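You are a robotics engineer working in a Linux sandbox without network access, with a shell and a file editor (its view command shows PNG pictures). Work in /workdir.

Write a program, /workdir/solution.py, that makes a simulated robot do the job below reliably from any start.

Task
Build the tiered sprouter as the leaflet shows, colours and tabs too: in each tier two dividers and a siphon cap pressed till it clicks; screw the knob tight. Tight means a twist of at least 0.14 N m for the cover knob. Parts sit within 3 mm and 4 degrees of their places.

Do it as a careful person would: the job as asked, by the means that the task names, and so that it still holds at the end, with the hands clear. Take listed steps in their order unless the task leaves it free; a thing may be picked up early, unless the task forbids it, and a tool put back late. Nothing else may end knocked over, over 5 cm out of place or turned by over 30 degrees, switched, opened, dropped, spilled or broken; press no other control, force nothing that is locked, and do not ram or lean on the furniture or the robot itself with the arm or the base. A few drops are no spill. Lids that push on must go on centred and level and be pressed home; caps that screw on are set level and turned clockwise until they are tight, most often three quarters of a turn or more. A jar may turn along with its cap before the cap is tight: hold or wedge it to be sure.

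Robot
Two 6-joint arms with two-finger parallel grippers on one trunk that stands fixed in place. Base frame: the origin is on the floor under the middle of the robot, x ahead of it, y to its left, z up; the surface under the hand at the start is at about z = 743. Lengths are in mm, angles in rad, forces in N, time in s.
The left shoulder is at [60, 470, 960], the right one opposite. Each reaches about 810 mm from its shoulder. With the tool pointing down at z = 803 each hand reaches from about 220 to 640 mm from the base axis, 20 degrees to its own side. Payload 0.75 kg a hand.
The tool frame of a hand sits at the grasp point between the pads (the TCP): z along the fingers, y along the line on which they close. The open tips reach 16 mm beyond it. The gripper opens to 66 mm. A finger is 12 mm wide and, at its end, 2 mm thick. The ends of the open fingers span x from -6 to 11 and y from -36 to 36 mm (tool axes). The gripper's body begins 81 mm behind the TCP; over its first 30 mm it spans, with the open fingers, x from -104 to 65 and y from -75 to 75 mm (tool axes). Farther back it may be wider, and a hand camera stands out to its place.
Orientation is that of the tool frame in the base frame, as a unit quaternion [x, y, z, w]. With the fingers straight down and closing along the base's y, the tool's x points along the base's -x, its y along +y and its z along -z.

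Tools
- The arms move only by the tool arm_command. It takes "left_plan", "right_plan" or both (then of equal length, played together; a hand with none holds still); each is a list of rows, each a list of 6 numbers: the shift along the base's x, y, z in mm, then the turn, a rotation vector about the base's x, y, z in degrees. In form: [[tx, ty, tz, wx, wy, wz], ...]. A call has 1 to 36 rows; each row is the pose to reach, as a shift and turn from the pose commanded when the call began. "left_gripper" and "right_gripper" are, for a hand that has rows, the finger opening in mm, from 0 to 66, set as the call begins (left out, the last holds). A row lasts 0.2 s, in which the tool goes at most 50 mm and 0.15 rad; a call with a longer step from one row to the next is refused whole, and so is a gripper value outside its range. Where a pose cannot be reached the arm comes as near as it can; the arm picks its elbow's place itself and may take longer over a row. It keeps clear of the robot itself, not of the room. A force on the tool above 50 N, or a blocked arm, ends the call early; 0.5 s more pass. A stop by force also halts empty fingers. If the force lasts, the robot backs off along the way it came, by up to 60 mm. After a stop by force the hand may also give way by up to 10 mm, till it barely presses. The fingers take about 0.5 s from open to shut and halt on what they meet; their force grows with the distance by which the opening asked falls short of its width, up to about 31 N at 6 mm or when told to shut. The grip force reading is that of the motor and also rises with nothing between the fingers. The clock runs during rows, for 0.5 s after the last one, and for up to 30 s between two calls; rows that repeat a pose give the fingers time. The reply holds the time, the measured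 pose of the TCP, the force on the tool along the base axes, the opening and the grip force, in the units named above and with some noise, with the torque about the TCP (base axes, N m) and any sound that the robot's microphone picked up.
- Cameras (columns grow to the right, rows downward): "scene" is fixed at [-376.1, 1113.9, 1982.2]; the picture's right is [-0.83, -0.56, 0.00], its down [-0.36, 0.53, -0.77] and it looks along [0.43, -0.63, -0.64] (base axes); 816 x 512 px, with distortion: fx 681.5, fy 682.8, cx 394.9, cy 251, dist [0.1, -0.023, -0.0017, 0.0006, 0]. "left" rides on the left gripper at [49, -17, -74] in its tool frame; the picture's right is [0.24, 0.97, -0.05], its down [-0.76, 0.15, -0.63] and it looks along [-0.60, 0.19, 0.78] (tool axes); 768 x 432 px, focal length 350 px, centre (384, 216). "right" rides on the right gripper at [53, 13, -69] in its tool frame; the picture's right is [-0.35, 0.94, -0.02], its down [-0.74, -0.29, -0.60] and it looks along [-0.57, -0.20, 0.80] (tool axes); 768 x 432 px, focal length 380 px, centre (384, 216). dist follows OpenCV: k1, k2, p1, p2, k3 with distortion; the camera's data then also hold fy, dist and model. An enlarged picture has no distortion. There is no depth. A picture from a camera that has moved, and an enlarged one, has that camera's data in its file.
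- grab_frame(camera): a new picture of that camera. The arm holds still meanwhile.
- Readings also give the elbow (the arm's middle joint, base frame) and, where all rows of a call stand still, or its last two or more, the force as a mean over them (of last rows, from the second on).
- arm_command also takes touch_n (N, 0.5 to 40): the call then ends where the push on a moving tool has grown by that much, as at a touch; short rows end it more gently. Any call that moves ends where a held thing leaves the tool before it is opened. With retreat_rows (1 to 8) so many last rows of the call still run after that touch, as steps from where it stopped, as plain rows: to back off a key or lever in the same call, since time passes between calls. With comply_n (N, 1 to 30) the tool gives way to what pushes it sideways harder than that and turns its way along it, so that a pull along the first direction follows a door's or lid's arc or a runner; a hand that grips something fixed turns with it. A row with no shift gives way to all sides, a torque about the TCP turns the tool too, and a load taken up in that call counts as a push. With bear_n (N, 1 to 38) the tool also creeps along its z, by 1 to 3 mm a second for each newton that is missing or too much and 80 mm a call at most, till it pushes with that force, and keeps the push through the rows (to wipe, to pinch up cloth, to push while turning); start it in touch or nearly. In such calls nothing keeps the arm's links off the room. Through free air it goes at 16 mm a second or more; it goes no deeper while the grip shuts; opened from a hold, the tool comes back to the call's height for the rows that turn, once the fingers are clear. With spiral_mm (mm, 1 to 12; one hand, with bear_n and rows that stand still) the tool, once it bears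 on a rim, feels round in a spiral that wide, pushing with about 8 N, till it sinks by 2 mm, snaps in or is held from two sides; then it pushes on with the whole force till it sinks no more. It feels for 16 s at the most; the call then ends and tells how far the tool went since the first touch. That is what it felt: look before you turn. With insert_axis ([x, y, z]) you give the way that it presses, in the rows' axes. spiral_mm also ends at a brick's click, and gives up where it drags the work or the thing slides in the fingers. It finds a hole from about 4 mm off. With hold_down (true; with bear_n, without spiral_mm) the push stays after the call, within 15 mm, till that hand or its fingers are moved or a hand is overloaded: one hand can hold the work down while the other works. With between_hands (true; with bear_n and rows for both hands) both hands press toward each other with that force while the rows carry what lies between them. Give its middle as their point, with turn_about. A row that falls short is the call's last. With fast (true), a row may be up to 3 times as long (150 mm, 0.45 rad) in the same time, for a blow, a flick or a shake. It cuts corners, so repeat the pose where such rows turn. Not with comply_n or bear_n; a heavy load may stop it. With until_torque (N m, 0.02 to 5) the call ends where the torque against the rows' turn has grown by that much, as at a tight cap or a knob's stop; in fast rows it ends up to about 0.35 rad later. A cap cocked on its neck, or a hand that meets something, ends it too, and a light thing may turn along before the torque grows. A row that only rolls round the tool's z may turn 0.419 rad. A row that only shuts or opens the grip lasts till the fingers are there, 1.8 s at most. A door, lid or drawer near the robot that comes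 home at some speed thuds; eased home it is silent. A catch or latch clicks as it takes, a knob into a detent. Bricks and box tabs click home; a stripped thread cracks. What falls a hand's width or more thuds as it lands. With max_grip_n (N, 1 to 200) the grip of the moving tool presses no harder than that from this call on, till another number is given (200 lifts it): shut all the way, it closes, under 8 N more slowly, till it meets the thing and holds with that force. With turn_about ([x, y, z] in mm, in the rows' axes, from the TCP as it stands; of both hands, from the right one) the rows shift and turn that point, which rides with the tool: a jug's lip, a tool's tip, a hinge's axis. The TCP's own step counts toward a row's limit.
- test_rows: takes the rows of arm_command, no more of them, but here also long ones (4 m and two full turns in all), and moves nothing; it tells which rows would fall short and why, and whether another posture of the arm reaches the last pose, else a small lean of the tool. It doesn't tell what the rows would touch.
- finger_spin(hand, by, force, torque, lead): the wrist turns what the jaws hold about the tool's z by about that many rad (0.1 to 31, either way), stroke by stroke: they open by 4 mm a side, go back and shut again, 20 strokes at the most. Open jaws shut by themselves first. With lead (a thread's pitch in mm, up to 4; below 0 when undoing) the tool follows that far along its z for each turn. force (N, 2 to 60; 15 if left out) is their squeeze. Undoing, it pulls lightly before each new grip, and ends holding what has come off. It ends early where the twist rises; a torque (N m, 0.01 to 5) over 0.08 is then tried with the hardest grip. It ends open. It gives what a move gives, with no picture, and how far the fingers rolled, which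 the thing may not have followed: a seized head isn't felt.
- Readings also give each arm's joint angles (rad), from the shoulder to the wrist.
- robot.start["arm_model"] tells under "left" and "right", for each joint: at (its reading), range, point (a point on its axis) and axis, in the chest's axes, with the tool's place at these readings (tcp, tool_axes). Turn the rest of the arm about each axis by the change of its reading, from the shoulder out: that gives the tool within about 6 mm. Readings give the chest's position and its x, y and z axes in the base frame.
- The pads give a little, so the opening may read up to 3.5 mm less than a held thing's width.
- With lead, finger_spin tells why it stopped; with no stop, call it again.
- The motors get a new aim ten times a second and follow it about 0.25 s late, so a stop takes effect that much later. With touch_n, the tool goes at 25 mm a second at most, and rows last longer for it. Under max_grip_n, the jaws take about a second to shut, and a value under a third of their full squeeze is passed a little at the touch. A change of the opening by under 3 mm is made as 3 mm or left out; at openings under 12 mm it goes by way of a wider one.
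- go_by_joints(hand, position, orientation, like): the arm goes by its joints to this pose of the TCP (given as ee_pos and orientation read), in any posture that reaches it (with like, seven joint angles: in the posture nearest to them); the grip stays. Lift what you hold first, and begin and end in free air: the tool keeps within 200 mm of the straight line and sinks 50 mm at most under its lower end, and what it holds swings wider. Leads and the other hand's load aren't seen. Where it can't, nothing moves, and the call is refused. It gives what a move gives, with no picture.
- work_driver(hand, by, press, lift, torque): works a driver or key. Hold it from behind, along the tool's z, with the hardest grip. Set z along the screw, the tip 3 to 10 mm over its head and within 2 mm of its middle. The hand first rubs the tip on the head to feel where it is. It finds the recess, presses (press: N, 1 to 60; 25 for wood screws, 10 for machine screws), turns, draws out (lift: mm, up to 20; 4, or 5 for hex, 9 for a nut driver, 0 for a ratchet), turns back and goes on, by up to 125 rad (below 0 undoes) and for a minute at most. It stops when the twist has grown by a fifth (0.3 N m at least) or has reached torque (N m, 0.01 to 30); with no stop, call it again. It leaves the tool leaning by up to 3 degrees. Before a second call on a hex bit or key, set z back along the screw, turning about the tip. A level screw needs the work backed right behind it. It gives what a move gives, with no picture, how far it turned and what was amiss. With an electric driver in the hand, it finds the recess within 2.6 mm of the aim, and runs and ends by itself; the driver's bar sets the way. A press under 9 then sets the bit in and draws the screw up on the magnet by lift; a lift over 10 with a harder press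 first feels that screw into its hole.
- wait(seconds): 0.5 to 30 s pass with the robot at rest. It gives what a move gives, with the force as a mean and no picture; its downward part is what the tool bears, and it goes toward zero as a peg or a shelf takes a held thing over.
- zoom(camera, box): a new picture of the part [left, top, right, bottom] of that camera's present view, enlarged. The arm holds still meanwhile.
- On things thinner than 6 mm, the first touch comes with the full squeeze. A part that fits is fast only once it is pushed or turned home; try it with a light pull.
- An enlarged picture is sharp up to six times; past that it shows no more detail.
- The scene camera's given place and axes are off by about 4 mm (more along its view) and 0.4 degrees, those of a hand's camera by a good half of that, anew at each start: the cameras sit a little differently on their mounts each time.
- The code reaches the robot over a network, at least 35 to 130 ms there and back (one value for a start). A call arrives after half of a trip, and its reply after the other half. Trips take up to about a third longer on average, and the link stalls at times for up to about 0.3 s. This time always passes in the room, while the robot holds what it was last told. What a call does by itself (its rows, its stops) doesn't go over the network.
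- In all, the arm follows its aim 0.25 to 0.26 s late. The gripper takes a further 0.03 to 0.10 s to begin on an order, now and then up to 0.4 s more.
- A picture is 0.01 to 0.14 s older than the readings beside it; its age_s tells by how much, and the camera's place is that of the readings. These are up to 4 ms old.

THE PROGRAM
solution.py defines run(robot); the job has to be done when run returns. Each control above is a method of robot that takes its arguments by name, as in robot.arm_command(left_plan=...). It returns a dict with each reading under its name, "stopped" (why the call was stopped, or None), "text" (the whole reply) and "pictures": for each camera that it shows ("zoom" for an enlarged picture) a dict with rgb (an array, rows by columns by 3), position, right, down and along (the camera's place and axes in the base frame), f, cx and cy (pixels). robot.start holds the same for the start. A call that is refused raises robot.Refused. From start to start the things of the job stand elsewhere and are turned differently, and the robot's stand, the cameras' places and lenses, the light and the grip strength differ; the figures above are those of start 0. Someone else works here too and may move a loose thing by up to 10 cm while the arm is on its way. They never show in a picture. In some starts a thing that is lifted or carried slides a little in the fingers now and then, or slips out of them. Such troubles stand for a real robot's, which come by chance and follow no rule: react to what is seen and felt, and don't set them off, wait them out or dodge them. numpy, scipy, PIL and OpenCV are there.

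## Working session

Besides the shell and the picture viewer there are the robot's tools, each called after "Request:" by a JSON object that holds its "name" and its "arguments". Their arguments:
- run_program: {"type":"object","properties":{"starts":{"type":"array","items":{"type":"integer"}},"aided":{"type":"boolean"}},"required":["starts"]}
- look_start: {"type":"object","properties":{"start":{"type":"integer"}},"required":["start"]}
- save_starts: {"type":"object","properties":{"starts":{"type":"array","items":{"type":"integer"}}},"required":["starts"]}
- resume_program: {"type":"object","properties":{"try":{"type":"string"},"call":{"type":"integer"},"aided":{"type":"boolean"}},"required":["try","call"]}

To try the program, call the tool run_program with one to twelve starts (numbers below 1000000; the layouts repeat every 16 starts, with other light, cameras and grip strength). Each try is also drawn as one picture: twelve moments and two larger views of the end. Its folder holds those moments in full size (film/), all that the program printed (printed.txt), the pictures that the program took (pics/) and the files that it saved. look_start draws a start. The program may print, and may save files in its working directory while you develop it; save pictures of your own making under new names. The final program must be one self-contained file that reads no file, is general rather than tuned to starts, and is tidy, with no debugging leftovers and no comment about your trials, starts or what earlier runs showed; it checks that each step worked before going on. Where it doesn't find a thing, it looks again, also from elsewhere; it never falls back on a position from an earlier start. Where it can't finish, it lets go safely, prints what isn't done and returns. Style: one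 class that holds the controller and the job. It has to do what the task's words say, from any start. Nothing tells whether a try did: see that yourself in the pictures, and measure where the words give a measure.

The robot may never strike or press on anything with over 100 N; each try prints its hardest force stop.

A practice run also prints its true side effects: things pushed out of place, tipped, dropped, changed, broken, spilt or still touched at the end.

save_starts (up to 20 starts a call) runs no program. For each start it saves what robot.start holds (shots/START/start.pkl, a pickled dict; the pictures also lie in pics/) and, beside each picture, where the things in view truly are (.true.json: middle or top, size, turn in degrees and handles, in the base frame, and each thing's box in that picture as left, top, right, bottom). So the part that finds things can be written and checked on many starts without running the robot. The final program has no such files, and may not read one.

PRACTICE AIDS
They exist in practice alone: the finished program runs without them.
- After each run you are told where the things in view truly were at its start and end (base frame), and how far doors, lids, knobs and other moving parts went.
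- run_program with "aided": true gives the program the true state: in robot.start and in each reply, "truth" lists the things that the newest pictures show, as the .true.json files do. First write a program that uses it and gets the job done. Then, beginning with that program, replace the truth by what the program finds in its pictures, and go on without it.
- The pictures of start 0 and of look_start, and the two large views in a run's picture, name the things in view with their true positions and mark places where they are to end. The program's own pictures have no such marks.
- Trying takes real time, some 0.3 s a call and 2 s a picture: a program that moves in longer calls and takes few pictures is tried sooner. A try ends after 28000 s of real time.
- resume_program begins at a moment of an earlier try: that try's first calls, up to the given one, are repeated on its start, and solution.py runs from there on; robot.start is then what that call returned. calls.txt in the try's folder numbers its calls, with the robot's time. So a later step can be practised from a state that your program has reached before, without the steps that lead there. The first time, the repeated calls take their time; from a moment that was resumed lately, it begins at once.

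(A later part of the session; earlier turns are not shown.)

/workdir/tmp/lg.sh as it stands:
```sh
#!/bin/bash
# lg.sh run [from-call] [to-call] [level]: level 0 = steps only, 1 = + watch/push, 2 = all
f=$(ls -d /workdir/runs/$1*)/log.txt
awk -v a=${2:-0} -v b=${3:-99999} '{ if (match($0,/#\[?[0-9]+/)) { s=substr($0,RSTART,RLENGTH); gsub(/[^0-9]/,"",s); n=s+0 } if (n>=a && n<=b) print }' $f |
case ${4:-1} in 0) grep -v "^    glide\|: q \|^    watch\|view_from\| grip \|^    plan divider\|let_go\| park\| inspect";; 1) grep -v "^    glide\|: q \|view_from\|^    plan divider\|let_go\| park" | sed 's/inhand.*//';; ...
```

```bash
cd /workdir; cat dev/p1.py | sed -n 1,260p
```

```text
"""Builds the tiered sprouter.

Wire models of the parts are fitted to the hand cameras' pictures. One Kalman filter holds the parts' poses, their
common size and the errors of both arms and cameras. One hand sets each part in while the other one watches from the
side. Lengths are in mm, angles in rad; poses are 4 x 4 matrices, and a part's origin is the middle of its underside.
"""
from contextlib import suppress
from types import SimpleNamespace as Record

import cv2
import numpy as np
from numpy import pi, radians
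from numpy.linalg import inv, norm
from scipy.spatial import ConvexHull
from scipy.spatial.transform import Rotation

X, Y, Z = 0, 1, 2


# ---------------------------------------------------------------- geometry

def turn(axis, angle):
    """Rotations about a coordinate axis, one for each angle."""
    pose = np.zeros(np.shape(angle) + (4, 4))
    i, j = (axis + 1) % 3, (axis + 2) % 3
    pose[..., axis, axis] = pose[..., 3, 3] = 1
    pose[..., i, i] = pose[..., j, j] = np.cos(angle)
    pose[..., j, i] = np.sin(angle)
    pose[..., i, j] = -pose[..., j, i]
    return pose


def shift(x=0., y=0., z=0.):
    """Translations, one for each set of coordinates."""
    pose = np.zeros(np.broadcast(x, y, z).shape + (4, 4)) + np.eye(4)
    pose[..., X, 3], pose[..., Y, 3], pose[..., Z, 3] = x, y, z
    return pose


def rigid(axes, position):
    u, _, vt = np.linalg.svd(axes)
    pose = shift(*position)
    pose[:3, :3] = u @ vt
    return pose


def product(*factors):
    """All products of one pose from each factor."""
    poses = np.eye(4)[None]
    for factor in factors:
        poses = (poses[:, None] @ np.reshape(factor, (-1, 4, 4))).reshape(-1, 4, 4)
    return poses


def nudged(pose, change):
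    """The pose shifted by change[:3] and turned about its own origin by change[3:]."""
    moved = pose.copy()
    moved[:3, 3] += change[:3]
    moved[:3, :3] = cv2.Rodrigues(np.array(change[3:], float))[0] @ pose[:3, :3]
    return moved


def change_between(start, end):
    return np.r_[end[:3, 3] - start[:3, 3], Rotation.from_matrix(end[:3, :3] @ start[:3, :3].T).as_rotvec()]


def apply(pose, points):
    points = np.asarray(points, float)
    offset = pose[..., None, :3, 3] if points.ndim > 1 else pose[..., :3, 3]
    return points @ np.swapaxes(pose[..., :3, :3], -1, -2) + offset


def unit(vectors):
    return vectors / np.maximum(norm(vectors, axis=-1, keepdims=True), 1e-9)


def ramp(value, zero, one):
    return np.clip((value - zero) / (one - zero), 0, 1)


def around(count):
    return np.arange(count) * 2 * pi / count


def lean(pose):
    """Angle between a pose's z axis and the upward direction."""
    return np.arccos(np.clip(pose[..., Z, Z], -1, 1))


def twists(axes, points):
    """Columns (velocity at the room's origin, spin) of unit turns about the given axes through the given points."""
    return np.vstack([np.cross(points, axes).T, axes.T])


def at_point(columns, point):
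    """The same twists as columns (velocity at the point, spin)."""
    return np.vstack([columns[:3] + np.cross(columns[3:].T, point).T, columns[3:]])


# ---------------------------------------------------------------- arms

SHOULDERS = {'left': np.array([60., 470., 960.]), 'right': np.array([60., -470., 960.])}
SENSES = {'left': np.array([-1, 1, 1, -1, 1, -1]), 'right': np.ones(6)}
UPPER_ARM, FOREARM, HAND = np.hypot(300, 59.55), 300., 199.7
CROOK = np.arctan2(59.55, 300)
STRETCH = 598.
JOINT_AXES = (Z, Y, Y, X, Y, X)
LOWEST_JOINTS = np.array([-2., -1.6, .2, -1.7, .3, -2.95])
HIGHEST_JOINTS = np.array([2., 1.19, 3.05, 1.7, 2.13, 2.95])
STIFFNESS = 1e3 * np.array([140, 190, 235, 65, 115, 10])
OPEN = 66.
TIP = np.array([3.4, 0., 16.])
DOWN = turn(Y, pi)
BULK = np.array([[0, y, -94, 22] for y in (-60, -30, 0, 30, 60)] + [[0, 0, -135, 36], [0, 0, -190, 42], [-78, 0, -130, 36]])


def links(shoulder, joints):
    """Frames of the six joints and, last, of the tool."""
    q = np.moveaxis(joints, -1, 0)
    frames = [shift(*shoulder) @ turn(Z, q[0])]
    for step in (turn(Y, q[1] + CROOK), shift(z=UPPER_ARM) @ turn(Y, q[2] - CROOK - pi / 2),
                 shift(FOREARM) @ turn(X, q[3]), turn(Y, q[4]), turn(X, q[5]), turn(Y, pi / 2) @ shift(z=HAND)):
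        frames.append(frames[-1] @ step)
    return frames


def joint_twists(frames):
    return twists(np.array([frame[:3, axis] for frame, axis in zip(frames, JOINT_AXES)]),
                  np.array([frame[:3, 3] for frame in frames[:6]]))


def tool_slopes(frames):
    """How each joint shifts and turns the tool."""
    return at_point(joint_twists(frames), frames[-1][:3, 3])


def levers(frames):
    """How far the hand's weight hangs out from each joint, as a share of the most."""
    hand = apply(frames[-1], (0, 0, -140))
    arms = [frame[..., X, axis] * (frame[..., Y, 3] - hand[..., Y]) - frame[..., Y, axis] * (frame[..., X, 3] - hand[..., X])
            for frame, axis in zip(frames, JOINT_AXES)]
    return np.stack(arms, -1) / (600, 600, 300, 60, 60, 60)


def resting_lags(shoulder, joints):
    """Where each joint comes to rest against its command, having moved up and having moved down."""
    load = levers(links(shoulder, joints))
    return (1e-3 * ((-2.5, -8, -1.5, -2.5, -3.5, -3) + load * (0, 15, 0, 0, 0, 0)),
            1e-3 * ((2.5, 4, 8, 2.5, 4.5, 3) + load * (0, 48, 8, 0, 0, 0)))


def joints_for(shoulder, pose):
    """Joint angles for tool poses (as near as the arm's length allows), and the stretch that the poses ask for."""
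    wrist = pose[..., :3, 3] - HAND * pose[..., :3, Z] - shoulder
    stretch = norm(wrist, axis=-1)
    span = np.clip(stretch, 20, STRETCH + 4)
    waist = np.arctan2(wrist[..., Y], wrist[..., X])
    slope = np.arctan2(norm(wrist[..., :2], axis=-1), wrist[..., Z])
    slope -= np.arccos((UPPER_ARM ** 2 + span ** 2 - FOREARM ** 2) / (2 * UPPER_ARM * span))
    bend = np.arccos((span ** 2 - UPPER_ARM ** 2 - FOREARM ** 2) / (2 * UPPER_ARM * FOREARM))
    rest = turn(Y, pi / 2 - slope - bend) @ turn(Z, -waist) @ pose @ turn(Y, -pi / 2)
    return np.stack([waist, slope - CROOK, bend + CROOK, np.arctan2(rest[..., 1, 0], -rest[..., 2, 0]),
                     np.arccos(np.clip(rest[..., 0, 0], -1, 1)), np.arctan2(rest[..., 0, 1], rest[..., 0, 2])],
                    -1), stretch


def finger_section(depth, side):
    """Corners of a finger's cross-section at some depth from its tip, with the pad at y = 0."""
    wide = min(depth, 56)
    return [[x, side * y, TIP[Z] - depth] for x in (-1.6 - .4 * wide, 8.5 + .28 * wide)
            for y in (.08 * depth, 2.1 + .44 * wide)]


def hand_spheres(opening, camera):
    """Middles (in the tool frame) and radii of spheres that cover the fingers, the gripper's body and its cameras."""
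    spheres = [*BULK, [*apply(camera, (0, 0, -9)), 15]]
    for side in (-1, 1):
        for depth in (0, 4, 8, 13, 19, 26, 34, 44, 56, 70):
            corners = np.array(finger_section(depth, side)) + (0, side * opening / 2, 0)
            spheres += [[*point, 0] for point in (*corners, (corners[1] + corners[3]) / 2)]
    return np.array(spheres)


# ---------------------------------------------------------------- the parts, at their nominal size

def rounded(half_x, half_y, radius, z, x=0.):
    """Outline of a rectangle with round corners, anticlockwise from above."""
    return np.array([[x + sx * (half_x - radius) + radius * np.cos(a), sy * (half_y - radius) + radius * np.sin(a), z]
                     for k, (sx, sy) in enumerate([(1, 1), (-1, 1), (-1, -1), (1, -1)])
                     for a in np.linspace(0, pi / 2, 5) + k * pi / 2])


def circle(radius, z, x=0., count=40):
    return np.c_[x + radius * np.cos(around(count)), radius * np.sin(around(count)), np.full(count, z)]


def lathe(*profile, x=0., count=40):
    return np.vstack([circle(radius, z, x, count) for radius, z in profile])


def slab(half_x, half_y, radius, low, high, bevel, x=0.):
    """Corner points of a block with round corners and bevelled edges."""
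    steps = [(bevel * (1 - np.cos(a)), bevel * (1 - np.sin(a))) for a in radians([0, 30, 60, 90])]
    return np.vstack([rounded(half_x - inset, half_y - inset, max(radius - inset, .01), z, x)
                      for inset, rise in steps for z in (low + rise, high - rise)])


def block(xs, ys, zs):
    return np.array([[x, y, z] for x in xs for y in ys for z in zs], float)


def tray(half_x, half_y, wall, low, floor, high):
    """Floor and four walls as blocks."""
    xs, ys = (3.5 - half_x, half_x - 3.5), (3.5 - half_y, half_y - 3.5)
    return ([block((1.8 - half_x, half_x - 1.8), (1.8 - half_y, half_y - 1.8), (low, floor))]
            + [block(xs, (side * half_y, side * (half_y - wall)), (low, high)) for side in (-1, 1)]
            + [block((side * half_x, side * (half_x - wall)), ys, (low, high)) for side in (-1, 1)])


def outline(points, tone=None, sure=True):
    """The silhouette of a convex body. Edges that are not sure may be missing in a good picture."""
    return Record(points=points, closed=True, convex=True, tone=tone, sure=sure)


def border(points, tone=None, sure=True, closed=True):
    """A line on a surface, with the tone (the part's own if left out) on its left-hand side."""
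    return Record(points=np.array(points, float), closed=closed, convex=False, tone=tone, sure=sure)


def shape(name, edges, solids, margin=-.5, ridges=None, play=(1.5, .3, 2, .025, .04, .01), **traits):
    """A model: edges to look for, and convex solids that hide things (grown by the margin) and stand in the way.

    The play tells how far the thing may sit shifted and turned in a fresh grip.
    """
    faces = [np.unique(ConvexHull(points).equations.round(5), axis=0) for points in solids]
    corners = np.vstack(solids)
    return Record(name=name, edges=edges, solids=solids, margin=margin, ridges=ridges, corners=corners, play=np.array(play),
                  planes=np.vstack(faces), hull=np.unique(ConvexHull(corners).equations.round(5), axis=0),
                  starts=np.cumsum([0] + [len(planes) for planes in faces[:-1]]), height=corners[:, Z].max(),
                  radius=norm(corners - (0, 0, corners[:, Z].max() / 2), axis=1).max(), **traits)


def pinches(places, tilts):
    """Poses of the fingertips with their lowest point at the places, closing along their y and tilted about it."""
    tilts = radians(tilts)
    return product(places, shift(z=5 * abs(np.sin(tilts))) @ turn(Y, tilts), DOWN)


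def finger(side):
    line = np.array([[15.5, 17.1, -19], [8.2, 2.2, 16.2], [8.7, 0, 16], [-1.5, 0, 16], [-13.8, 3.3, -19]]) * (1, side, 1)
    body = np.vstack([finger_section(depth, side) for depth in (0, 56, 75)])
    return shape(f'finger {side}', [border(line[::side], closed=False)], [body], margin=1.5)


def gripper_body(camera):
    spheres = [sphere for sphere in hand_spheres(0, camera) if sphere[3]]
    return shape('gripper', [], [sphere[:3] + block(*[(-sphere[3], sphere[3])] * 3) for sphere in spheres])


BOTH_WAYS = turn(Z, [0, pi])
```

```bash
cd /workdir; python3 tmp/su.py 049 | cut -c1-520 | grep -E "start8[0567]|^8[0567]" ; W=170 tmp/lg.sh 049_start85 590 680 1 | head -90
```

```text
    #591 grip (0,) w 22.1 N 22.9 F [ 3.5 -1.5 -0.3]
#592 t=883 seat . 0
    watch True off [ 0.7  0.1 26.5] [ 0.3 -0.6  0.2] 
#596 t=888 thread . 6 1.6
#596 t=888 line_up . 12 [0.0, 0.0, 0.0] False
    watch True off [ 0.   0.8 12.9] [ 0.4 -0.5  0. ] 
    watch True off [-0.1 -0.6  1.6] [-0.3 -0.8 -0.4] 
    #607 past 6 True: h 1.5 top 3.0 -> 2.9 off [-0.1  0.1] -> [-0.3  0.5]
    #610 grip ((42.595375572794254),) w 42.1 N 0.2 F [ 4.6 -6.9 -0.4]
    #612 grip (66.0,) w 65.9 N 0.1 F [ 0.3  1.6 -4. ]
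    watch True off [ 0.6 -0.6  0.3] [-0.1 -0.2  0.2] 
#614 t=906 add ['knob'] cover [0.0, 0.0, 21.0]
#614 t=906 inspect knob
    plan knob: left cost 1.7 tilts 1 0 w 30.8 goal [367.  46. 904.] lean 0 yaw -119 cpu 0.1
#617 t=913 pick .
    #625 grip (0,) w 30.0 N 22.9 F [-5.   0.9  2.6]
#626 t=924 seat . 0
    watch True off [-0.5 -0.4 32. ] [ 2.5 -0.5 -0.2] 
#630 t=930 thread . 10 1
#630 t=930 line_up . 16 [0.0, 0.0, 0.0] False
    watch True off [ 0.1 -0.1 16.7] [-0.3  0.2 -0.3] 
    watch True off [ 0.6 -0.3  9.8] [-0.4  0.7  0.1] 
#637 t=935 knob_caught .
  #642 knob_caught FAILED
    #642 past 10 False: h 9.6 top 9.8 -> 9.8 off [0.6 0.1] -> [0.7 0.2]
#642 t=940 line_up . 16 [0.0, 0.0, 0.0] True
    watch True off [ 0.2  0.1 15.9] [ 0.1 -0.  -0.1] 
    watch True off [ 0.5 -0.4  9.8] [-0.   0.8 -0.1] 
#649 t=945 knob_caught .
  #654 knob_caught FAILED
    #654 past 10 False: h 9.6 top 9.7 -> 11.8 off [0.7 0. ] -> [1.3 0.3]
#654 t=950 line_up . 16 [0.0, 1.0, 0.0] True
    watch True off [-0.1  0.2 14.9] [ 0.2  0.9 -0.2] 
    watch True off [ 1.3  0.1 10.3] [-0.2  0.5 -0.1] 
#662 t=956 knob_caught .
  #666 knob_caught FAILED
    #666 past 10 False: h 10.1 top 10.1 -> 10.0 off [1.1 0.7] -> [1.4 1.1]
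#666 t=960 line_up . 16 [0.0, -1.0, 0.0] True
    watch True off [-1.  -0.7 17.9] [ 0.5 -0.2 -0.3] 
    watch True off [-0.2  0.3  7.1] [ 1.9  0.4 -0.5] 
#679 t=972 knob_caught .
```

```bash
cd /workdir; cat dev/p1.py | sed -n 260,345p; grep -E "past 10" runs/049_start85/log.txt | cut -c1-150; echo; grep -E "past 10" runs/049_start86/log.txt | cut -c1-150;  echo; grep -E "past 10" runs/049_start87/log.txt | cut -c1-150
```

```text
BOTH_WAYS = turn(Z, [0, pi])
UPRIGHT = np.eye(4)
TILTS = (-32, -24, -16, -8, 0, 8, 16, 24, 32)
STEM_X, SLOT_X = 50.1, 24.
LABEL = block(np.linspace(-23, 23, 9), (-59.6,), np.linspace(11, 29, 5))
BESIDE_LABEL = block((-46, -40, -34, 34, 40, 46), (-58,), np.linspace(11, 29, 5))
NOTCHES = block((-11,), np.linspace(-36, 36, 7), (4,))
LYING = shift(-12, 0, 2) @ turn(Y, pi / 2)
TAB = block(np.linspace(80, 90, 4), np.linspace(-16, 16, 8), (35.5,))

BASE = shape(
    'base',
    [border(rounded(77.6, 57.6, 5.6, 41.6)), border(rounded(72.9, 52.9, 3, 41.6)[::-1], sure=False),
     outline(np.vstack([slab(77.3, 57.3, 6, 0, 20, 6), slab(78, 58, 6, 20, 42, 1.5)]), sure=False)],
    tray(78, 58, 5, 4, 5, 42) + [block((-72, 72), (-52, 52), (0, 4))], ridges=tray(78, 58, 5, 42, 42, 42)[1:],
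    stances=[UPRIGHT], twins=BOTH_WAYS, cell=2.5, yaws=around(90)[:45], gates=(), across=5.5, gape=26.,
    grips=pinches(product(BOTH_WAYS, [shift(0, 55.3, 19), shift(75.3, 0, 19) @ turn(Z, pi / 2)], BOTH_WAYS), TILTS))
TIER = shape(
    'tier',
    [outline(slab(75, 55, 6, 7.2, 40, 1)), outline(slab(71.3, 51.3, 4, 0, 7.4, 1)),
     outline(slab(9.8, 19.8, 1.5, 31, 35, 1.5, 83), sure=False), border(circle(2, 22, STEM_X)[::-1], sure=False),
     border(rounded(74.8, 54.8, 5.8, 39.6), 'light', False), border(rounded(72.7, 52.7, 3.7, 39.6)[::-1], 'light', False)],
    tray(75, 55, 2.4, 6, 8, 40) + [block((-71, 71), (-51, 51), (0, 8)), block((74, 93), (-20, 20), (31, 35))],
    stances=[UPRIGHT], twins=UPRIGHT[None], cell=3., yaws=around(72), gates=(6,), stirs=(3, 5), across=2.4,
    gape=22.,
    grips=pinches(product([shift(0, 53.8, 19), shift(0, -53.8, 19), shift(-73.8, 0, 19) @ turn(Z, pi / 2)], BOTH_WAYS),
                  TILTS))
COVER = shape(
    'cover',
    [outline(slab(75, 55, 6, 6, 10, .3)), border(rounded(74.9, 54.9, 6, 10), 'light'),
     border(rounded(75, 55, 6, 6), 'crease', False), outline(slab(71.3, 51.3, 4, 0, 7, .5), sure=False)]
    + [border(rounded(1, 30, .01, 10, x)[::-1], sure=False) for x in (-56, -48, -40, 40, 48, 56)],
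    [np.vstack([rounded(75, 55, 6, z) for z in (6, 10)]), block((-70, 70), (-50, 50), (0, 8)),
     lathe((11, 9), (11, 21), count=12), lathe((3.2, 20), (3.2, 31), count=8)],
    ridges=tray(75, 55, 5, 10, 10, 10)[1:],
    stances=[UPRIGHT], twins=BOTH_WAYS, cell=2.5, yaws=around(90)[:45], gates=(6,), stirs=(3, 5), across=22.,
    gape=42., grips=pinches(turn(Z, around(16)) @ shift(z=11.5), TILTS[1:-1]))
DIVIDER = shape(
    'divider',
    [border(rounded(2, 51.3, .01, 24)), outline(block((-2, 2), (-51.3, 51.3), (0, 24)), sure=False)],
    [block((-2, 2), (-51.3, 51.3), (0, 24))], ridges=[block((-2, 2), (-51.3, 51.3), (24,))],
    stances=[UPRIGHT], twins=BOTH_WAYS, cell=1.4, yaws=around(180)[:90], gates=(32, 18), stirs=(3, 4.5), across=4.,
    gape=17., play=(1.5, .2, 2, .01, .04, .006),
    grips=pinches(product(shift(0, (-16, 0, 16), 14), turn(Z, [-pi / 2, pi / 2])), TILTS))
FALLEN = shape(
    'fallen divider',
    [outline(block((-12, 12), (-51.3, 51.3), (0, 4)), sure=False), border(rounded(12, 51.3, .01, 4))],
    [block((-12, 12), (-51.3, 51.3), (0, 4))],
    stances=[shift(z=9), shift(z=9) @ turn(Y, .7), shift(z=9) @ turn(Y, -.7), shift(z=41)], twins=UPRIGHT[None], cell=2.,
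    yaws=around(120)[:60], across=24., gape=36.,
    grips=pinches(product(shift(0, (-44, -35, -26, 26, 35, 44), .5), turn(Z, [-pi / 2, pi / 2])), (-8, 0, 8)))
CAP = shape(
    'cap',
    [outline(lathe((8, 0), (8, 17), (5, 20)), 'redder'), border(circle(4.3, 0), 'light'),
     border(circle(5, 20), 'crease'), border(circle(8, 17), 'crease')],
    [lathe((8, 0), (8, 17), (5, 20), count=12)],
    stances=[UPRIGHT, shift(-10, 0, 8) @ turn(Y, pi / 2), shift(z=20) @ DOWN], twins=None, cell=.8, yaws=around(24),
    gates=(12,), stirs=(3, 5, 7), across=16., gape=30., grips=pinches(turn(Z, around(16)) @ shift(z=10), TILTS))
KNOB = shape(
    'knob',
    [outline(lathe((15, 4.7), (15, 15.8), (14.6, 17.4), (13.4, 18.6), (11.8, 19)))],
    [lathe((15, 4.7), (15, 17), (13, 19), count=12), lathe((9, 0), (9, 5), count=8)],
    stances=[UPRIGHT, shift(-10, 0, 15) @ turn(Y, pi / 2), shift(z=19) @ DOWN], twins=None, cell=1., yaws=around(24),
    gates=(10,), stirs=(), across=30., gape=48.,
    grips=pinches(turn(Z, around(16)) @ shift(z=6), TILTS) @ shift(TIP[X]))
FINGERS = {side: finger(side) for side in (-1, 1)}


def gap_to(model, points, filled=True):
    """How far points in the model's frame lie outside it (a lower bound; below zero inside), its hollows filled or not."""
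    planes, starts = (model.hull, [0]) if filled else (model.planes, model.starts)
    return np.maximum.reduceat(points @ planes[:, :3].T + planes[:, 3], starts, axis=-1).min(-1)


def hidden_by(model, points, eye):
    """Which points the model's solids hide from the eye (or from an eye each); all in the model's frame."""
    normals, offsets = model.planes[:, :3], model.planes[:, 3] - model.margin
    near, far = points @ normals.T + offsets, eye @ normals.T + offsets
    crossing = near / (near - far + 1e-12)
    enters = np.maximum.reduceat(np.where(near > 0, np.where(far > 0, 2, crossing), 0), model.starts, axis=1)
    leaves = np.minimum.reduceat(np.where((near <= 0) & (far > 0), crossing, 1), model.starts, axis=1)
    return (enters < leaves).any(1)


# ---------------------------------------------------------------- pictures

    #642 past 10 False: h 9.6 top 9.8 -> 9.8 off [0.6 0.1] -> [0.7 0.2]
    #654 past 10 False: h 9.6 top 9.7 -> 11.8 off [0.7 0. ] -> [1.3 0.3]
    #666 past 10 False: h 10.1 top 10.1 -> 10.0 off [1.1 0.7] -> [1.4 1.1]
    #684 past 10 False: h 7.0 top 7.1 -> 7.4 off [-0.4 -0.2] -> [-0.4  0.2]
    #701 past 10 False: h 10.1 top 10.3 -> 10.9 off [ 0.9 -0.8] -> [ 2.2 -1.3]
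    #712 past 10 False: h 9.5 top 9.7 -> 10.6 off [-0.2  1. ] -> [1.2 0.1]
    #725 past 10 False: h 6.8 top 7.1 -> 10.2 off [-0.6 -0.1] -> [-0.1  0.2]
    #740 past 10 False: h 9.8 top 10.0 -> 11.2 off [ 0.4 -0.7] -> [ 2.4 -0.4]
    #753 past 10 False: h 9.6 top 9.8 -> 9.3 off [-1.8  1.4] -> [-0.2  0.9]
    #764 past 10 False: h 10.2 top 10.4 -> 10.3 off [ 0.2 -1.9] -> [ 0.5 -1.7]
    #777 past 10 False: h 9.2 top 9.4 -> 9.5 off [0.1 1. ] -> [-0.6  0.3]
    #821 past 10 False: h 9.3 top 9.4 -> 11.9 off [0.3 0. ] -> [ 1.8 -0.1]
    #837 past 10 False: h 6.9 top 7.1 -> 10.2 off [-0.2 -0.2] -> [0.9 0. ]
    #850 past 10 False: h 10.0 top 10.1 -> 10.1 off [1.3 1.2] -> [0.8 0.8]
    #861 past 10 False: h 9.7 top 9.8 -> 10.2 off [-1.7 -0.7] -> [-1.9 -0.7]
    #876 past 10 False: h 6.7 top 6.8 -> 11.2 off [-0.4 -0.6] -> [0.4 0.4]
    #895 past 10 False: h 9.3 top 9.4 -> 8.9 off [0.  0.8] -> [-0.5  0.2]
    #912 past 10 False: h 7.0 top 7.2 -> 7.6 off [-0.3  0.4] -> [-1.1  0.5]
    #926 past 10 False: h 10.2 top 10.4 -> 11.0 off [ 1.8 -1.4] -> [ 2.4 -0.5]
    #942 past 10 False: h 9.6 top 9.8 -> 11.8 off [-2.3  0.6] -> [-2.   0.5]
    #960 past 10 False: h 10.1 top 10.3 -> 10.0 off [-2.  -2.5] -> [-1.7 -2.5]
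    #983 past 10 False: h 9.9 top 9.9 -> 13.3 off [0.8 2.2] -> [1.5 1.8]
    #1026 past 10 False: h 6.9 top 7.2 -> 7.7 off [-0.4  0.1] -> [ 0.1 -0.1]
    #1039 past 10 False: h 6.8 top 7.1 -> 8.7 off [0.1 0.1] -> [-0.2  0.2]
    #1052 past 10 False: h 10.0 top 10.1 -> 12.2 off [1.9 0.7] -> [1.8 0.8]
    #1063 past 10 False: h 9.8 top 9.8 -> 10.1 off [-1.1 -0.6] -> [-1.9 -0.6]
    #1077 past 10 False: h 10.2 top 10.4 -> 11.9 off [ 1.8 -1.4] -> [ 3.2 -1.8]
    #1092 past 10 False: h 9.1 top 9.2 -> 10.4 off [-0.3  1.3] -> [-0.5  0.8]
    #1107 past 10 False: h 6.8 top 7.1 -> 7.8 off [-0.1 -0.5] -> [ 0.1 -0.1]
    #1123 past 10 False: h 10.1 top 10.2 -> 11.2 off [ 3.9 -1.1] -> [ 5.2 -1.2]
    #1143 past 10 False: h 9.8 top 10.0 -> 10.5 off [-3.   0.9] -> [-2.9  0.9]
    #1164 past 10 False: h 10.0 top 10.2 -> 12.4 off [ 0.3 -2.5] -> [-0.2 -2.8]
    #1181 past 10 False: h 9.7 top 9.8 -> 10.9 off [1.3 3.6] -> [1.6 3. ]
    #1217 past 10 False: h 6.8 top 7.0 -> 7.7 off [-0.5  0.2] -> [-0.1  0.1]
    #1231 past 10 False: h 6.7 top 6.8 -> 10.4 off [-0.1  0.2] -> [1.  0.3]
    #1243 past 10 False: h 9.8 top 9.9 -> 10.4 off [1.7 0.3] -> [1.3 0.5]
    #1262 past 10 False: h 6.8 top 7.0 -> 10.8 off [-1.1 -0.1] -> [1.8 0.8]
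    #1280 past 10 False: h 10.0 top 10.0 -> 10.8 off [ 0.9 -1.6] -> [ 1.2 -1.3]
    #1295 past 10 False: h 9.3 top 9.5 -> 12.5 off [-0.2  0.9] -> [1.  1.2]
    #1308 past 10 False: h 7.0 top 7.3 -> 7.5 off [-0.4 -0.1] -> [-0.7  0.7]
    #1321 past 10 False: h 10.1 top 10.1 -> 10.8 off [ 2.  -1.5] -> [ 2.5 -0.9]
    #1336 past 10 False: h 9.4 top 9.6 -> 11.1 off [-1.5  0.9] -> [0.1 0.8]
    #1354 past 10 False: h 9.2 top 9.5 -> 10.7 off [-0.5 -0.5] -> [-0.6 -0.3]
    #1366 past 10 False: h 10.1 top 10.4 -> 11.7 off [1.6 1.6] -> [1.8 1.4]
    #1404 past 10 False: h 6.7 top 6.9 -> 10.3 off [-0.6 -0. ] -> [1.2 0.3]
    #1417 past 10 False: h 9.2 top 9.5 -> 9.5 off [ 0.1 -0.7] -> [-0.  -0.6]
    #1435 past 10 False: h 9.3 top 9.5 -> 8.0 off [0.4 0.5] -> [-1.3  0.9]
    #1448 past 10 False: h 6.8 top 6.9 -> 10.1 off [-0.8 -0. ] -> [ 0.8 -0.1]
    #1463 past 10 False: h 10.0 top 10.2 -> 10.1 off [ 1.5 -0.8] -> [ 1.5 -1.1]
    #1476 past 10 False: h 8.1 top 8.3 -> 10.6 off [-0.4  0.4] -> [0.6 1.2]
    #1491 past 10 False: h 6.9 top 7.1 -> 8.3 off [-0.1  0.2] -> [-0.  -0.1]
    #1503 past 10 False: h 10.0 top 10.1 -> 10.3 off [ 2.5 -1.3] -> [ 2.6 -1.4]
    #1519 past 10 False: h 9.1 top 9.3 -> 9.7 off [-0.7  0.6] -> [-0.7  0.6]
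    #1533 past 10 False: h 9.9 top 9.9 -> 10.1 off [-1.1 -1.8] -> [-1.9 -2.2]
    #1548 past 10 False: h 9.8 top 9.9 -> 10.2 off [1.7 2. ] -> [1.3 1.7]

    #744 past 10 False: h 10.2 top 10.3 -> 10.9 off [1.6 0.1] -> [ 1.7 -1. ]
    #760 past 10 False: h 10.1 top 10.3 -> 12.1 off [ 1.3 -1.2] -> [ 3.5 -1.3]
    #774 past 10 False: h 10.3 top 10.6 -> 10.4 off [1.  1.7] -> [1.4 2. ]
    #786 past 10 False: h 10.0 top 10.2 -> 12.1 off [ 0.6 -1.4] -> [ 0.2 -1.6]
    #799 past 10 False: h 10.0 top 10.1 -> 10.5 off [ 1.8 -0.2] -> [ 1.5 -0.6]
    #813 past 10 False: h 9.3 top 9.5 -> 9.4 off [-0.9  1.1] -> [-1.1 -0. ]
    #827 past 10 False: h 7.8 top 8.0 -> 8.8 off [0.2 0.1] -> [ 0.1 -0.2]
    #840 past 10 False: h 9.9 top 10.0 -> 10.5 off [ 2.8 -0.7] -> [ 2.  -0.8]
    #857 past 10 False: h 9.3 top 9.4 -> 9.3 off [-1.1  0.1] -> [-0.6  0.2]
    #870 past 10 False: h 10.0 top 10.1 -> 10.4 off [ 0.4 -1.5] -> [ 0.7 -1.5]
    #882 past 10 False: h 10.1 top 10.3 -> 11.3 off [0.4 1.9] -> [0.2 2.1]
    #919 past 10 False: h 10.2 top 10.3 -> 9.7 off [1.8 0.6] -> [0.5 0.9]
    #935 past 10 True: h 6.0 top 6.2 -> 6.3 off [-0.9  0.4] -> [0.2 1. ]

    #798 past 10 False: h 9.7 top 9.8 -> 14.1 off [ 0.8 -0.3] -> [ 1.5 -0.6]
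    #812 past 10 False: h 9.5 top 9.6 -> 9.7 off [1.  0.5] -> [-0.9  0.2]
    #827 past 10 False: h 9.7 top 9.8 -> 10.3 off [1.9 1.4] -> [2.5 1.9]
    #841 past 10 False: h 7.2 top 7.3 -> 9.9 off [ 0.5 -0.2] -> [0.9 0.2]
    #854 past 10 True: h 6.3 top 6.5 -> 6.1 off [-0.5 -0.4] -> [0.9 0.6]
```

```bash
cd /workdir; cat dev/dbg.py; cat tmp/vw.py; ls runs/049_start85
```

```text
# ======================================================== development only
import os, pickle, time, sys, traceback, copy
np.set_printoptions(precision=1, suppress=True, linewidth=200)
LOG = None
def log(*a):
    global LOG
    if LOG is None: LOG = open('log.txt', 'w') if not os.environ.get('OFFLINE') else sys.stdout
    print(*a, file=LOG, flush=True)
class Tap:
    def __init__(s, robot, n=0): s.r = robot; s.start = robot.start; s.Refused = robot.Refused; s.n = n; s.truth = robot.start.get('truth'); s.clock = 0
    def __getattr__(s, name):
        def call(**kw):
            if s.clock > 2500: raise TimeoutError('dev time limit')
            out = getattr(s.r, name)(**kw); s.n += 1; s.clock = out.get('clock', s.clock)
            open('texts.txt', 'a').write(f"#{s.n} {name} { {k: np.round(v, 2).tolist() if isinstance(v, list) else v for k, v in kw.items()} }\n" + ('' if out['pictures'] else ' | '.join(l for l in out['text'].split('\n') if not l.startswith(('chest', 'truth'))) + '\n'))
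            if s.n >= getattr(Tap, 'limit', 1e9): raise TimeoutError('call limit')
            if out.get('truth') and out['pictures']:
                new = out['truth']; many = ('bed divider', 'siphon cap')
                s.truth = new + [t for t in (s.truth or []) if not any(u['name'] == t['name'] and (t['name'] not in many or norm(np.subtract(u['centre'], t['centre'])) < 6) for u in new)]
            extra = [l for l in out['text'].split('\n') if not l.startswith(('clock', 'left_', 'right_', 'left joints', 'right joints', 'chest', 'truth', 'stopped'))] if not out['pictures'] else []
            if out.get('stopped') or extra: log(f'  #{s.n} {name}:', out.get('stopped'), ' | '.join(extra)[:400])
            return out
        return call
def overlay(b, sights, im=None):
    for s in sights:
        if not hasattr(s.view, 'im'): s.view.im = np.ascontiguousarray((255 * np.clip(s.view.rgb[..., ::-1] / 255, 0, 1) ** .8).astype('u1'))
        s.view.pose = b.pose(s.view.arm.camera)
        for p, w in zip(project(s.view, apply(b.placing(s.thing), s.points))[0], s.weights):
            cv2.circle(s.view.im, tuple(np.clip(p * 16, -9e4, 9e4).astype(int).tolist()), 14, (255, 80, 0) if w > .5 else (255, 0, 255), -1, cv2.LINE_AA, 4)
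        cv2.imwrite(f'ov/{s.view.n:04d}.jpg', s.view.im)
TRUE = {'base': ('sprouter base', (0, -.9, 21)), 'cover': ('sprouter cover', (0, 0, 15.5)), 'knob': ('cover knob', (0, 0, 9.5)), 'divider': ('bed divider', (0, 0, 12)), 'siphon': ('siphon cap', (0, 0, 10)), 'fallen': ('bed divider', (0, 0, 2))}
class Dbg(Builder):
    def dump(s, name, **more):
        d = {k: v for k, v in s.__dict__.items() if k not in ('robot', 'reply')}
        if name.isdigit(): d.update(album=[], ground_votes=s.ground_votes.astype('f2'))
        pickle.dump((d, more), open(f'snap/{name}.pkl', 'wb'))
    def look(s, arm, *a, **k):
        v = Builder.look(s, arm, *a, **k); v.n = s.robot.n
        s.dump(f'{v.n:04d}', arm=arm.name, f=v.f, centre=v.centre, truth=s.robot.truth)
        return v
    def off(s, thing):
        name, c = TRUE.get(thing.name.split()[0], (thing.name, (9, 0, 20)))
        p = apply(s.placing(thing), c); T = [t for t in (s.robot.truth or []) if t['name'] == name]
        if not T: return f'at {p}'
        t = min(T, key=lambda t: norm(p - t['centre'])); M = s.pose(thing); per = 360 if thing.model in (TIER, BASE) else 180
        dy = (np.degrees(np.arctan2(M[1, 0], M[0, 0])) - t['yaw'] + per / 2) % per - per / 2
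        return f"at {p.round()} err {p - t['centre']}" + (f' yaw {dy:.1f}' if thing.model.twins is not None else '') + f" tilt {np.degrees(lean(M)):.1f}/{t.get('tilt')}"
    def fit(s, thing, views, *a):
        t0 = time.process_time(); r = Builder.fit(s, thing, views, *a)
        if r.sights and os.path.isdir('ov'): overlay(s, r.sights)
        if thing.sized or r.quality < .6:
            line = (f'  #{[v.n for v in views]} {"".join(v.arm.name[0] for v in views)} {thing.name}: q {r.quality:.2f} sc {r.score:.2f} sh {r.share:.2f} su {r.surprise:.0f} ' + (s.off(thing) if thing.sized else ''))
            if getattr(s, 'hush', None) is None: log(line)
            else: s.hush.append(((r.quality + r.score) / 2 - r.surprise / 200, line))
        return r
    def check_mark(s, thing, view):
        was, home = thing.votes, thing.home; Builder.check_mark(s, thing, view)
        if was != thing.votes and (was < 1.3 or thing.votes < was or home is not thing.home): log('    mark', thing.name, round(was, 2), round(thing.votes, 2), 'flip' * (home is not thing.home), 'DISSENT' * bool(was and (thing.votes < was or home is not thing.home)))
    def plan(s, thing, goals, *a, **k):
        t0 = time.process_time(); m = Builder.plan(s, thing, goals, *a, **k)
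        if m: log(f'    plan {thing.name}: {m.arm.name} cost {m.cost:.1f} tilts {180 - np.degrees(lean(s.pose(thing) @ m.take)):.0f} {180 - np.degrees(lean(m.goal @ m.grip)):.0f} w {m.width:.1f} goal {m.goal[:3, 3].round()} lean {np.degrees(lean(m.goal)):.0f} yaw {np.degrees(np.arctan2(m.goal[1, 0], m.goal[0, 0])):.0f} cpu {time.process_time() - t0:.1f}')
        else: log('    plan', thing.name, None)
        return m
    def glide(s, arm, pose, *a, **k):
        n = s.robot.n; r = Builder.glide(s, arm, pose, *a, **k); m = change_between(pose, s.pose(arm))
        log(f'    glide x{s.robot.n - n} off {m[:3]} {np.degrees(m[3:])} F {arm.force} w {arm.width}')
        return r
    def follow(s, arm, waypoints, *a, **k):
        before = [arm.joints.copy(), arm.aim.copy(), np.array(waypoints[-1]) - ([arm.joints, *waypoints][-2])]; r = Builder.follow(s, arm, waypoints, *a, **k)
        open('moves.txt', 'a').write(' '.join(map(str, np.r_[arm is s.left, k.get('free', True) and r, bool(arm.held) and arm.held.model.radius, (a or [1])[0], np.ravel(before), waypoints[-1], arm.aim, arm.joints, arm.force].round(6))) + '\n')
        if abs(arm.joints - waypoints[-1]).max() > .03: log('    !! lag', ((arm.joints - waypoints[-1]) * 1e3).round(), arm.force)
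        return r
    def bear(s, arm, push, *a):
        p = s.pose(arm); r = Builder.bear(s, arm, push, *a); R = turn(Z, arm.joints[0])[:3, :3]
        log(f'    #{s.robot.n} bear {push:.0f}: moved {(s.pose(arm) - p)[:3, 3] @ R} z {s.level(arm):.1f} F {arm.force @ R} w {arm.width} tilt {180 - np.degrees(lean(p)):.0f}', s.reply.get('heard') or '')
        return r
    def stir(s, arm, radius, *a):
        p = s.pose(arm); h = s.misfit(arm.move).height; r = Builder.stir(s, arm, radius, *a); R = turn(Z, arm.joints[0])[:3, :3]
        log(f'    #{s.robot.n} stir {radius}: moved {(s.pose(arm) - p)[:3, 3] @ R} h {h:.1f} -> {s.misfit(arm.move).height:.1f} off {(s.pose(arm.held) - s.over(arm.move))[:2, 3] @ R[:2, :2]} F {arm.force @ R}')
        return r
    def is_past(s, move, gate):
        m = s.misfit(move); R = turn(Z, move.arm.joints[0])[:2, :2]; o = (s.pose(move.thing) - s.over(move))[:2, 3] @ R; r = Builder.is_past(s, move, gate)
        log(f'    #{s.robot.n} past {gate} {r}: h {m.height:.1f} top {m.top:.1f} -> {s.misfit(move).top:.1f} off {o} -> {(s.pose(move.thing) - s.over(move))[:2, 3] @ R}')
        return r
    def route(s, *a):
        r = Builder.route(s, *a)
        if r.lack > 25: log(f'    route lack {r.lack:.0f} hindered {r.hindered}')
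        return r
    def track_held(s, thing, views, *a):
        s.hush = []; r = Builder.track_held(s, thing, views, *a); lines = s.hush; s.hush = None
        for l in lines[:1]: log(l[1])
        if len(lines) > 1: log('  searched' + max(lines[1:])[1])
        return r
    def grip(s, arm, *a, **k):
        r = Builder.grip(s, arm, *a, **k); log(f'    #{s.robot.n} grip {a} w {arm.width} N {s.reply[arm.name + "_grasp_force"]} F {arm.force}')
        return r
    def watch(s, move, *a):
        r = Builder.watch(s, move, *a); m = change_between(move.place, inv(s.pose(move.support)) @ s.pose(move.thing))
        log(f'    watch {r} off {m[:3]} {np.degrees(m[3:])} inhand {s.state[move.thing.at] * np.repeat([1, 57.3], 3)}')
        return r
    def roll(s, arm, a):
        r = Builder.roll(s, arm, a)
        if r > .08 or a > 1: log(f'    #{s.robot.n} roll {a:.2f} q5 {arm.joints[5]:.2f} T {r} F {arm.force} z {s.pose(arm)[2, 3]:.1f}', s.reply.get('heard') or '')
        return r
    def watch_knob(s, move):
        r = Builder.watch_knob(s, move); T = {t['name']: t for t in s.robot.truth or []}
        log(f'    watch_knob {r} h {s.misfit(move).height:.1f} shear {s.shear()[:2]} tool off {(s.pose(move.arm) - s.over(move) @ move.grip)[:3, 3]}', np.subtract(T['sprouter base']['centre'], T['sprouter cover']['centre'])[:2] + .9 * s.pose(s.base)[:2, 1] if T else '')
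        return r
    def report(s):
        log('   size', s.size(), 'table', s.level(s.table), 'board', s.level(s.board))
        for t in s.known(): log('   =', t.name, t.checked, s.off(t), 'axis yaw', round(np.degrees(np.arctan2(*s.pose(t)[1::-1, 2]))) if t.model.twins is None else '')
        log('   unknown', [t.name for t in s.parts if not t.known])
def traced(name, snap=False):
    f = getattr(Builder, name, None)
    if f is None: return
    def g(s, *a, **k):
        brief = lambda v: v if isinstance(v, bool) else v.name if hasattr(v, 'name') else [brief(w) for w in v] if isinstance(v, list) and len(v) < 4 else v[:3, 3].round().tolist() if np.ndim(v) == 2 and np.shape(v) == (4, 4) else np.round(v, 2).tolist() if isinstance(v, (int, float, tuple)) or (isinstance(v, np.ndarray) and v.size < 4) else v if isinstance(v, str) else '.'
        n = s.robot.n; log(f'#{n} t={s.robot.clock:.0f} cpu={time.process_time():.0f} {name}', *[brief(v) for v in a])
        if snap: s.dump(f'{name}_{n:04d}', args=a)
        r = f(s, *a, **k)
        if isinstance(r, (bool, np.bool_)) and not r: log(f'  #{s.robot.n} {name} FAILED')
        return r
    setattr(Dbg, name, g)
def restore(path, robot=None):
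    d, more = pickle.load(open(path, 'rb')); b = Dbg.__new__(Dbg); b.sounds = ''; b.__dict__.update(d); b.robot = robot or Record(n=0, clock=0, truth=more.get('truth'))
    for t in b.parts: t.model = {'base': BASE, 'cover': COVER, 'knob': KNOB, 'divider': DIVIDER, 'siphon': CAP}.get(t.name.split()[0], TIER)
    for t in b.parts: t.doubted = getattr(t, 'doubted', False); t.missed = getattr(t, 'missed', 0); t.votes = getattr(t, 'votes', 0.); t.fumbles = getattr(t, 'fumbles', 0)
    if not hasattr(b, 'fallen'): b.fallen = b.part('fallen divider', FALLEN, 'white')
    b.fallen.model = FALLEN
    for a in b.arms:
        a.parked = getattr(a, 'parked', False); a.adrift = getattr(a, 'adrift', False)
        if a.gains.ndim == 1:
            z = os.path.dirname(path) + '/../zg.pkl'; a.gains = np.array([a.gains, pickle.load(open(z, 'rb'))[a.name] if os.path.exists(z) else a.gains], 'f4')
        for k, f in a.fingers.items(): f.model = FINGERS[k]
    return b, more
_print = print
def print(*a, **k):
    _print(*a, **k)
    if not k and a and str(a[0]).startswith('Stopped'): log('GIVEUP', a[0].split('. Not')[0][9:])
def run(robot):
    os.makedirs('ov', exist_ok=True); os.makedirs('snap', exist_ok=True); cv2.setNumThreads(1)
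    if RESUME:
        b, more = restore(RESUME, Tap(robot, int(RESUME[-8:-4]))); b.read(robot.start); globals()['args'] = more.get('args')
    else: b = Dbg(Tap(robot))
    try: exec(MAIN, {**globals(), "b": b})
    except Exception: log(traceback.format_exc()); print(traceback.format_exc()[-150:])
    b.dump(f'end_{b.robot.n:04d}'); log('END', b.robot.n, b.robot.clock, 'cpu', time.process_time())
for n in 'search inspect view_from park pick set_down line_up press let_go lose approach knob_caught put_back'.split(): traced(n)
for n in 'survey place_base add seat thread screw stroke tighten restage raise_divider'.split(): traced(n, True)
import os,glob,sys,pickle,re; os.environ['OFFLINE']='1'
from sol import *
import sol
_c={}
def calls(d):
    if d not in _c:
        S=sorted(int(f[-8:-4]) for f in glob.glob(d+'/snap/[0-9]*.pkl')); P=sorted((f for f in glob.glob(d+'/pics/*.png') if not f.split('/')[-1].startswith('000_')),key=lambda f:int(f.split('/')[-1].split('_')[0]))
        P=P[len(P)-len(S):] if len(P)-len(S)==2 else P
        assert len(S)==len(P),(len(S),len(P)); _c[d]=dict(zip(S,P))
    return _c[d]
def view(b,d,n):
    m=pickle.load(open(f'{d}/snap/{n:04d}.pkl','rb'))[1]; arm=b.left if m['arm']=='left' else b.right
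    rgb=cv2.GaussianBlur(cv2.imread(calls(d)[n])[...,::-1].astype('f4'),(0,0),.7)*arm.gains[int('zoom' in calls(d)[n])]
    return Record(arm=arm,rgb=rgb,f=m['f'],centre=m['centre'],size=rgb.shape[1::-1],n=n,pose=b.pose(arm.camera))
calls.txt
film
film.png
log.txt
moves.txt
ov
pics
printed.txt
snap
solution.py
texts.txt
```

```bash
cd /workdir; for d in runs/04[1-9]_start*; do echo -n "$(basename $d): "; grep -E "past 10|knob_caught FAILED" $d/log.txt | awk '/FAILED/{f="n";next} {printf "%s%s/%s%s ", ($4=="True:")?"*":"", $6,$10,f; f=""}' | cut -c1-200; echo; done | grep -v ": $" | grep -v '^$'
```

```text
041_start32: *6.4/5.7 
041_start34: 8.0/7.7n *5.6/6.1 
041_start35: 9.7/11.9n *7.8/9.4 
041_start36: *5.4/6.4 
041_start39: *5.6/6.9 
041_start41: *7.1/9.4 
041_start42: *6.0/7.2 
041_start46: *5.9/6.3 
041_start47: 6.7/10.3n 6.4/6.8n *6.4/8.7 
042_start43: *7.0/9.6 
042_start44: *6.1/6.7 
042_start48: *8.6/9.2 
042_start49: 6.7/8.7n 6.8/6.9n 9.8/9.1n 7.4/10.2n 10.0/9.5n *6.7/6.3 
042_start52: 9.7/11.1n *5.7/6.3 
042_start61: 9.8/10.4n *5.9/6.5 
047_start33: 9.7/11.8n 10.0/12.4n *6.9/6.4 
047_start40: *6.3/6.7 
047_start54: *5.9/5.9 
047_start55: *5.8/6.7 
047_start58: 7.5/10.4n *6.6/6.7 
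047_start60: *6.2/7.0 
047_start62: *5.7/6.7 
047_start63: *6.9/6.3 
047_start64: *6.6/5.9 
048_start65: *6.6/5.5 
048_start66: *6.0/6.0 
048_start67: *7.5/8.2 
048_start68: *6.0/6.3 
048_start69: *7.3/7.8 
048_start70: 10.0/13.4n 9.9/10.1n 9.7/10.3n 9.1/10.3n *5.5/7.0 
048_start71: *5.4/5.7n 
048_start72: *6.4/7.8 
048_start73: 10.0/8.5n *6.8/7.0 
048_start74: *6.2/5.9 
048_start76: 6.5/10.2n *6.2/7.2 
049_start75: *7.3/8.5 
049_start77: *6.0/6.2 
049_start79: *7.1/6.8 
049_start80: 7.1/8.8n 6.3/6.9n 10.4/10.9n *6.5/7.6 
049_start81: *6.6/8.4 
049_start82: *6.1/6.7 
049_start83: *8.0/7.4 
049_start85: 9.6/9.8n 9.6/11.8n 10.1/10.0n 7.0/7.4n 10.1/10.9n 9.5/10.6n 6.8/10.2n 9.8/11.2n 9.6/9.3n 10.2/10.3n 9.2/9.5n 9.3/11.9n 6.9/10.2n 10.0/10.1n 9.7/10.2n 6.7/11.2n 9.3/8.9n 7.0/7.6n 10.2/11.0n 9.6/11.8n 1
049_start86: 10.2/10.9n 10.1/12.1n 10.3/10.4n 10.0/12.1n 10.0/10.5n 9.3/9.4n 7.8/8.8n 9.9/10.5n 9.3/9.3n 10.0/10.4n 10.1/11.3n 10.2/9.7n *6.0/6.3n 
049_start87: 9.7/14.1n 9.5/9.7n 9.7/10.3n 7.2/9.9n *6.3/6.1 
```

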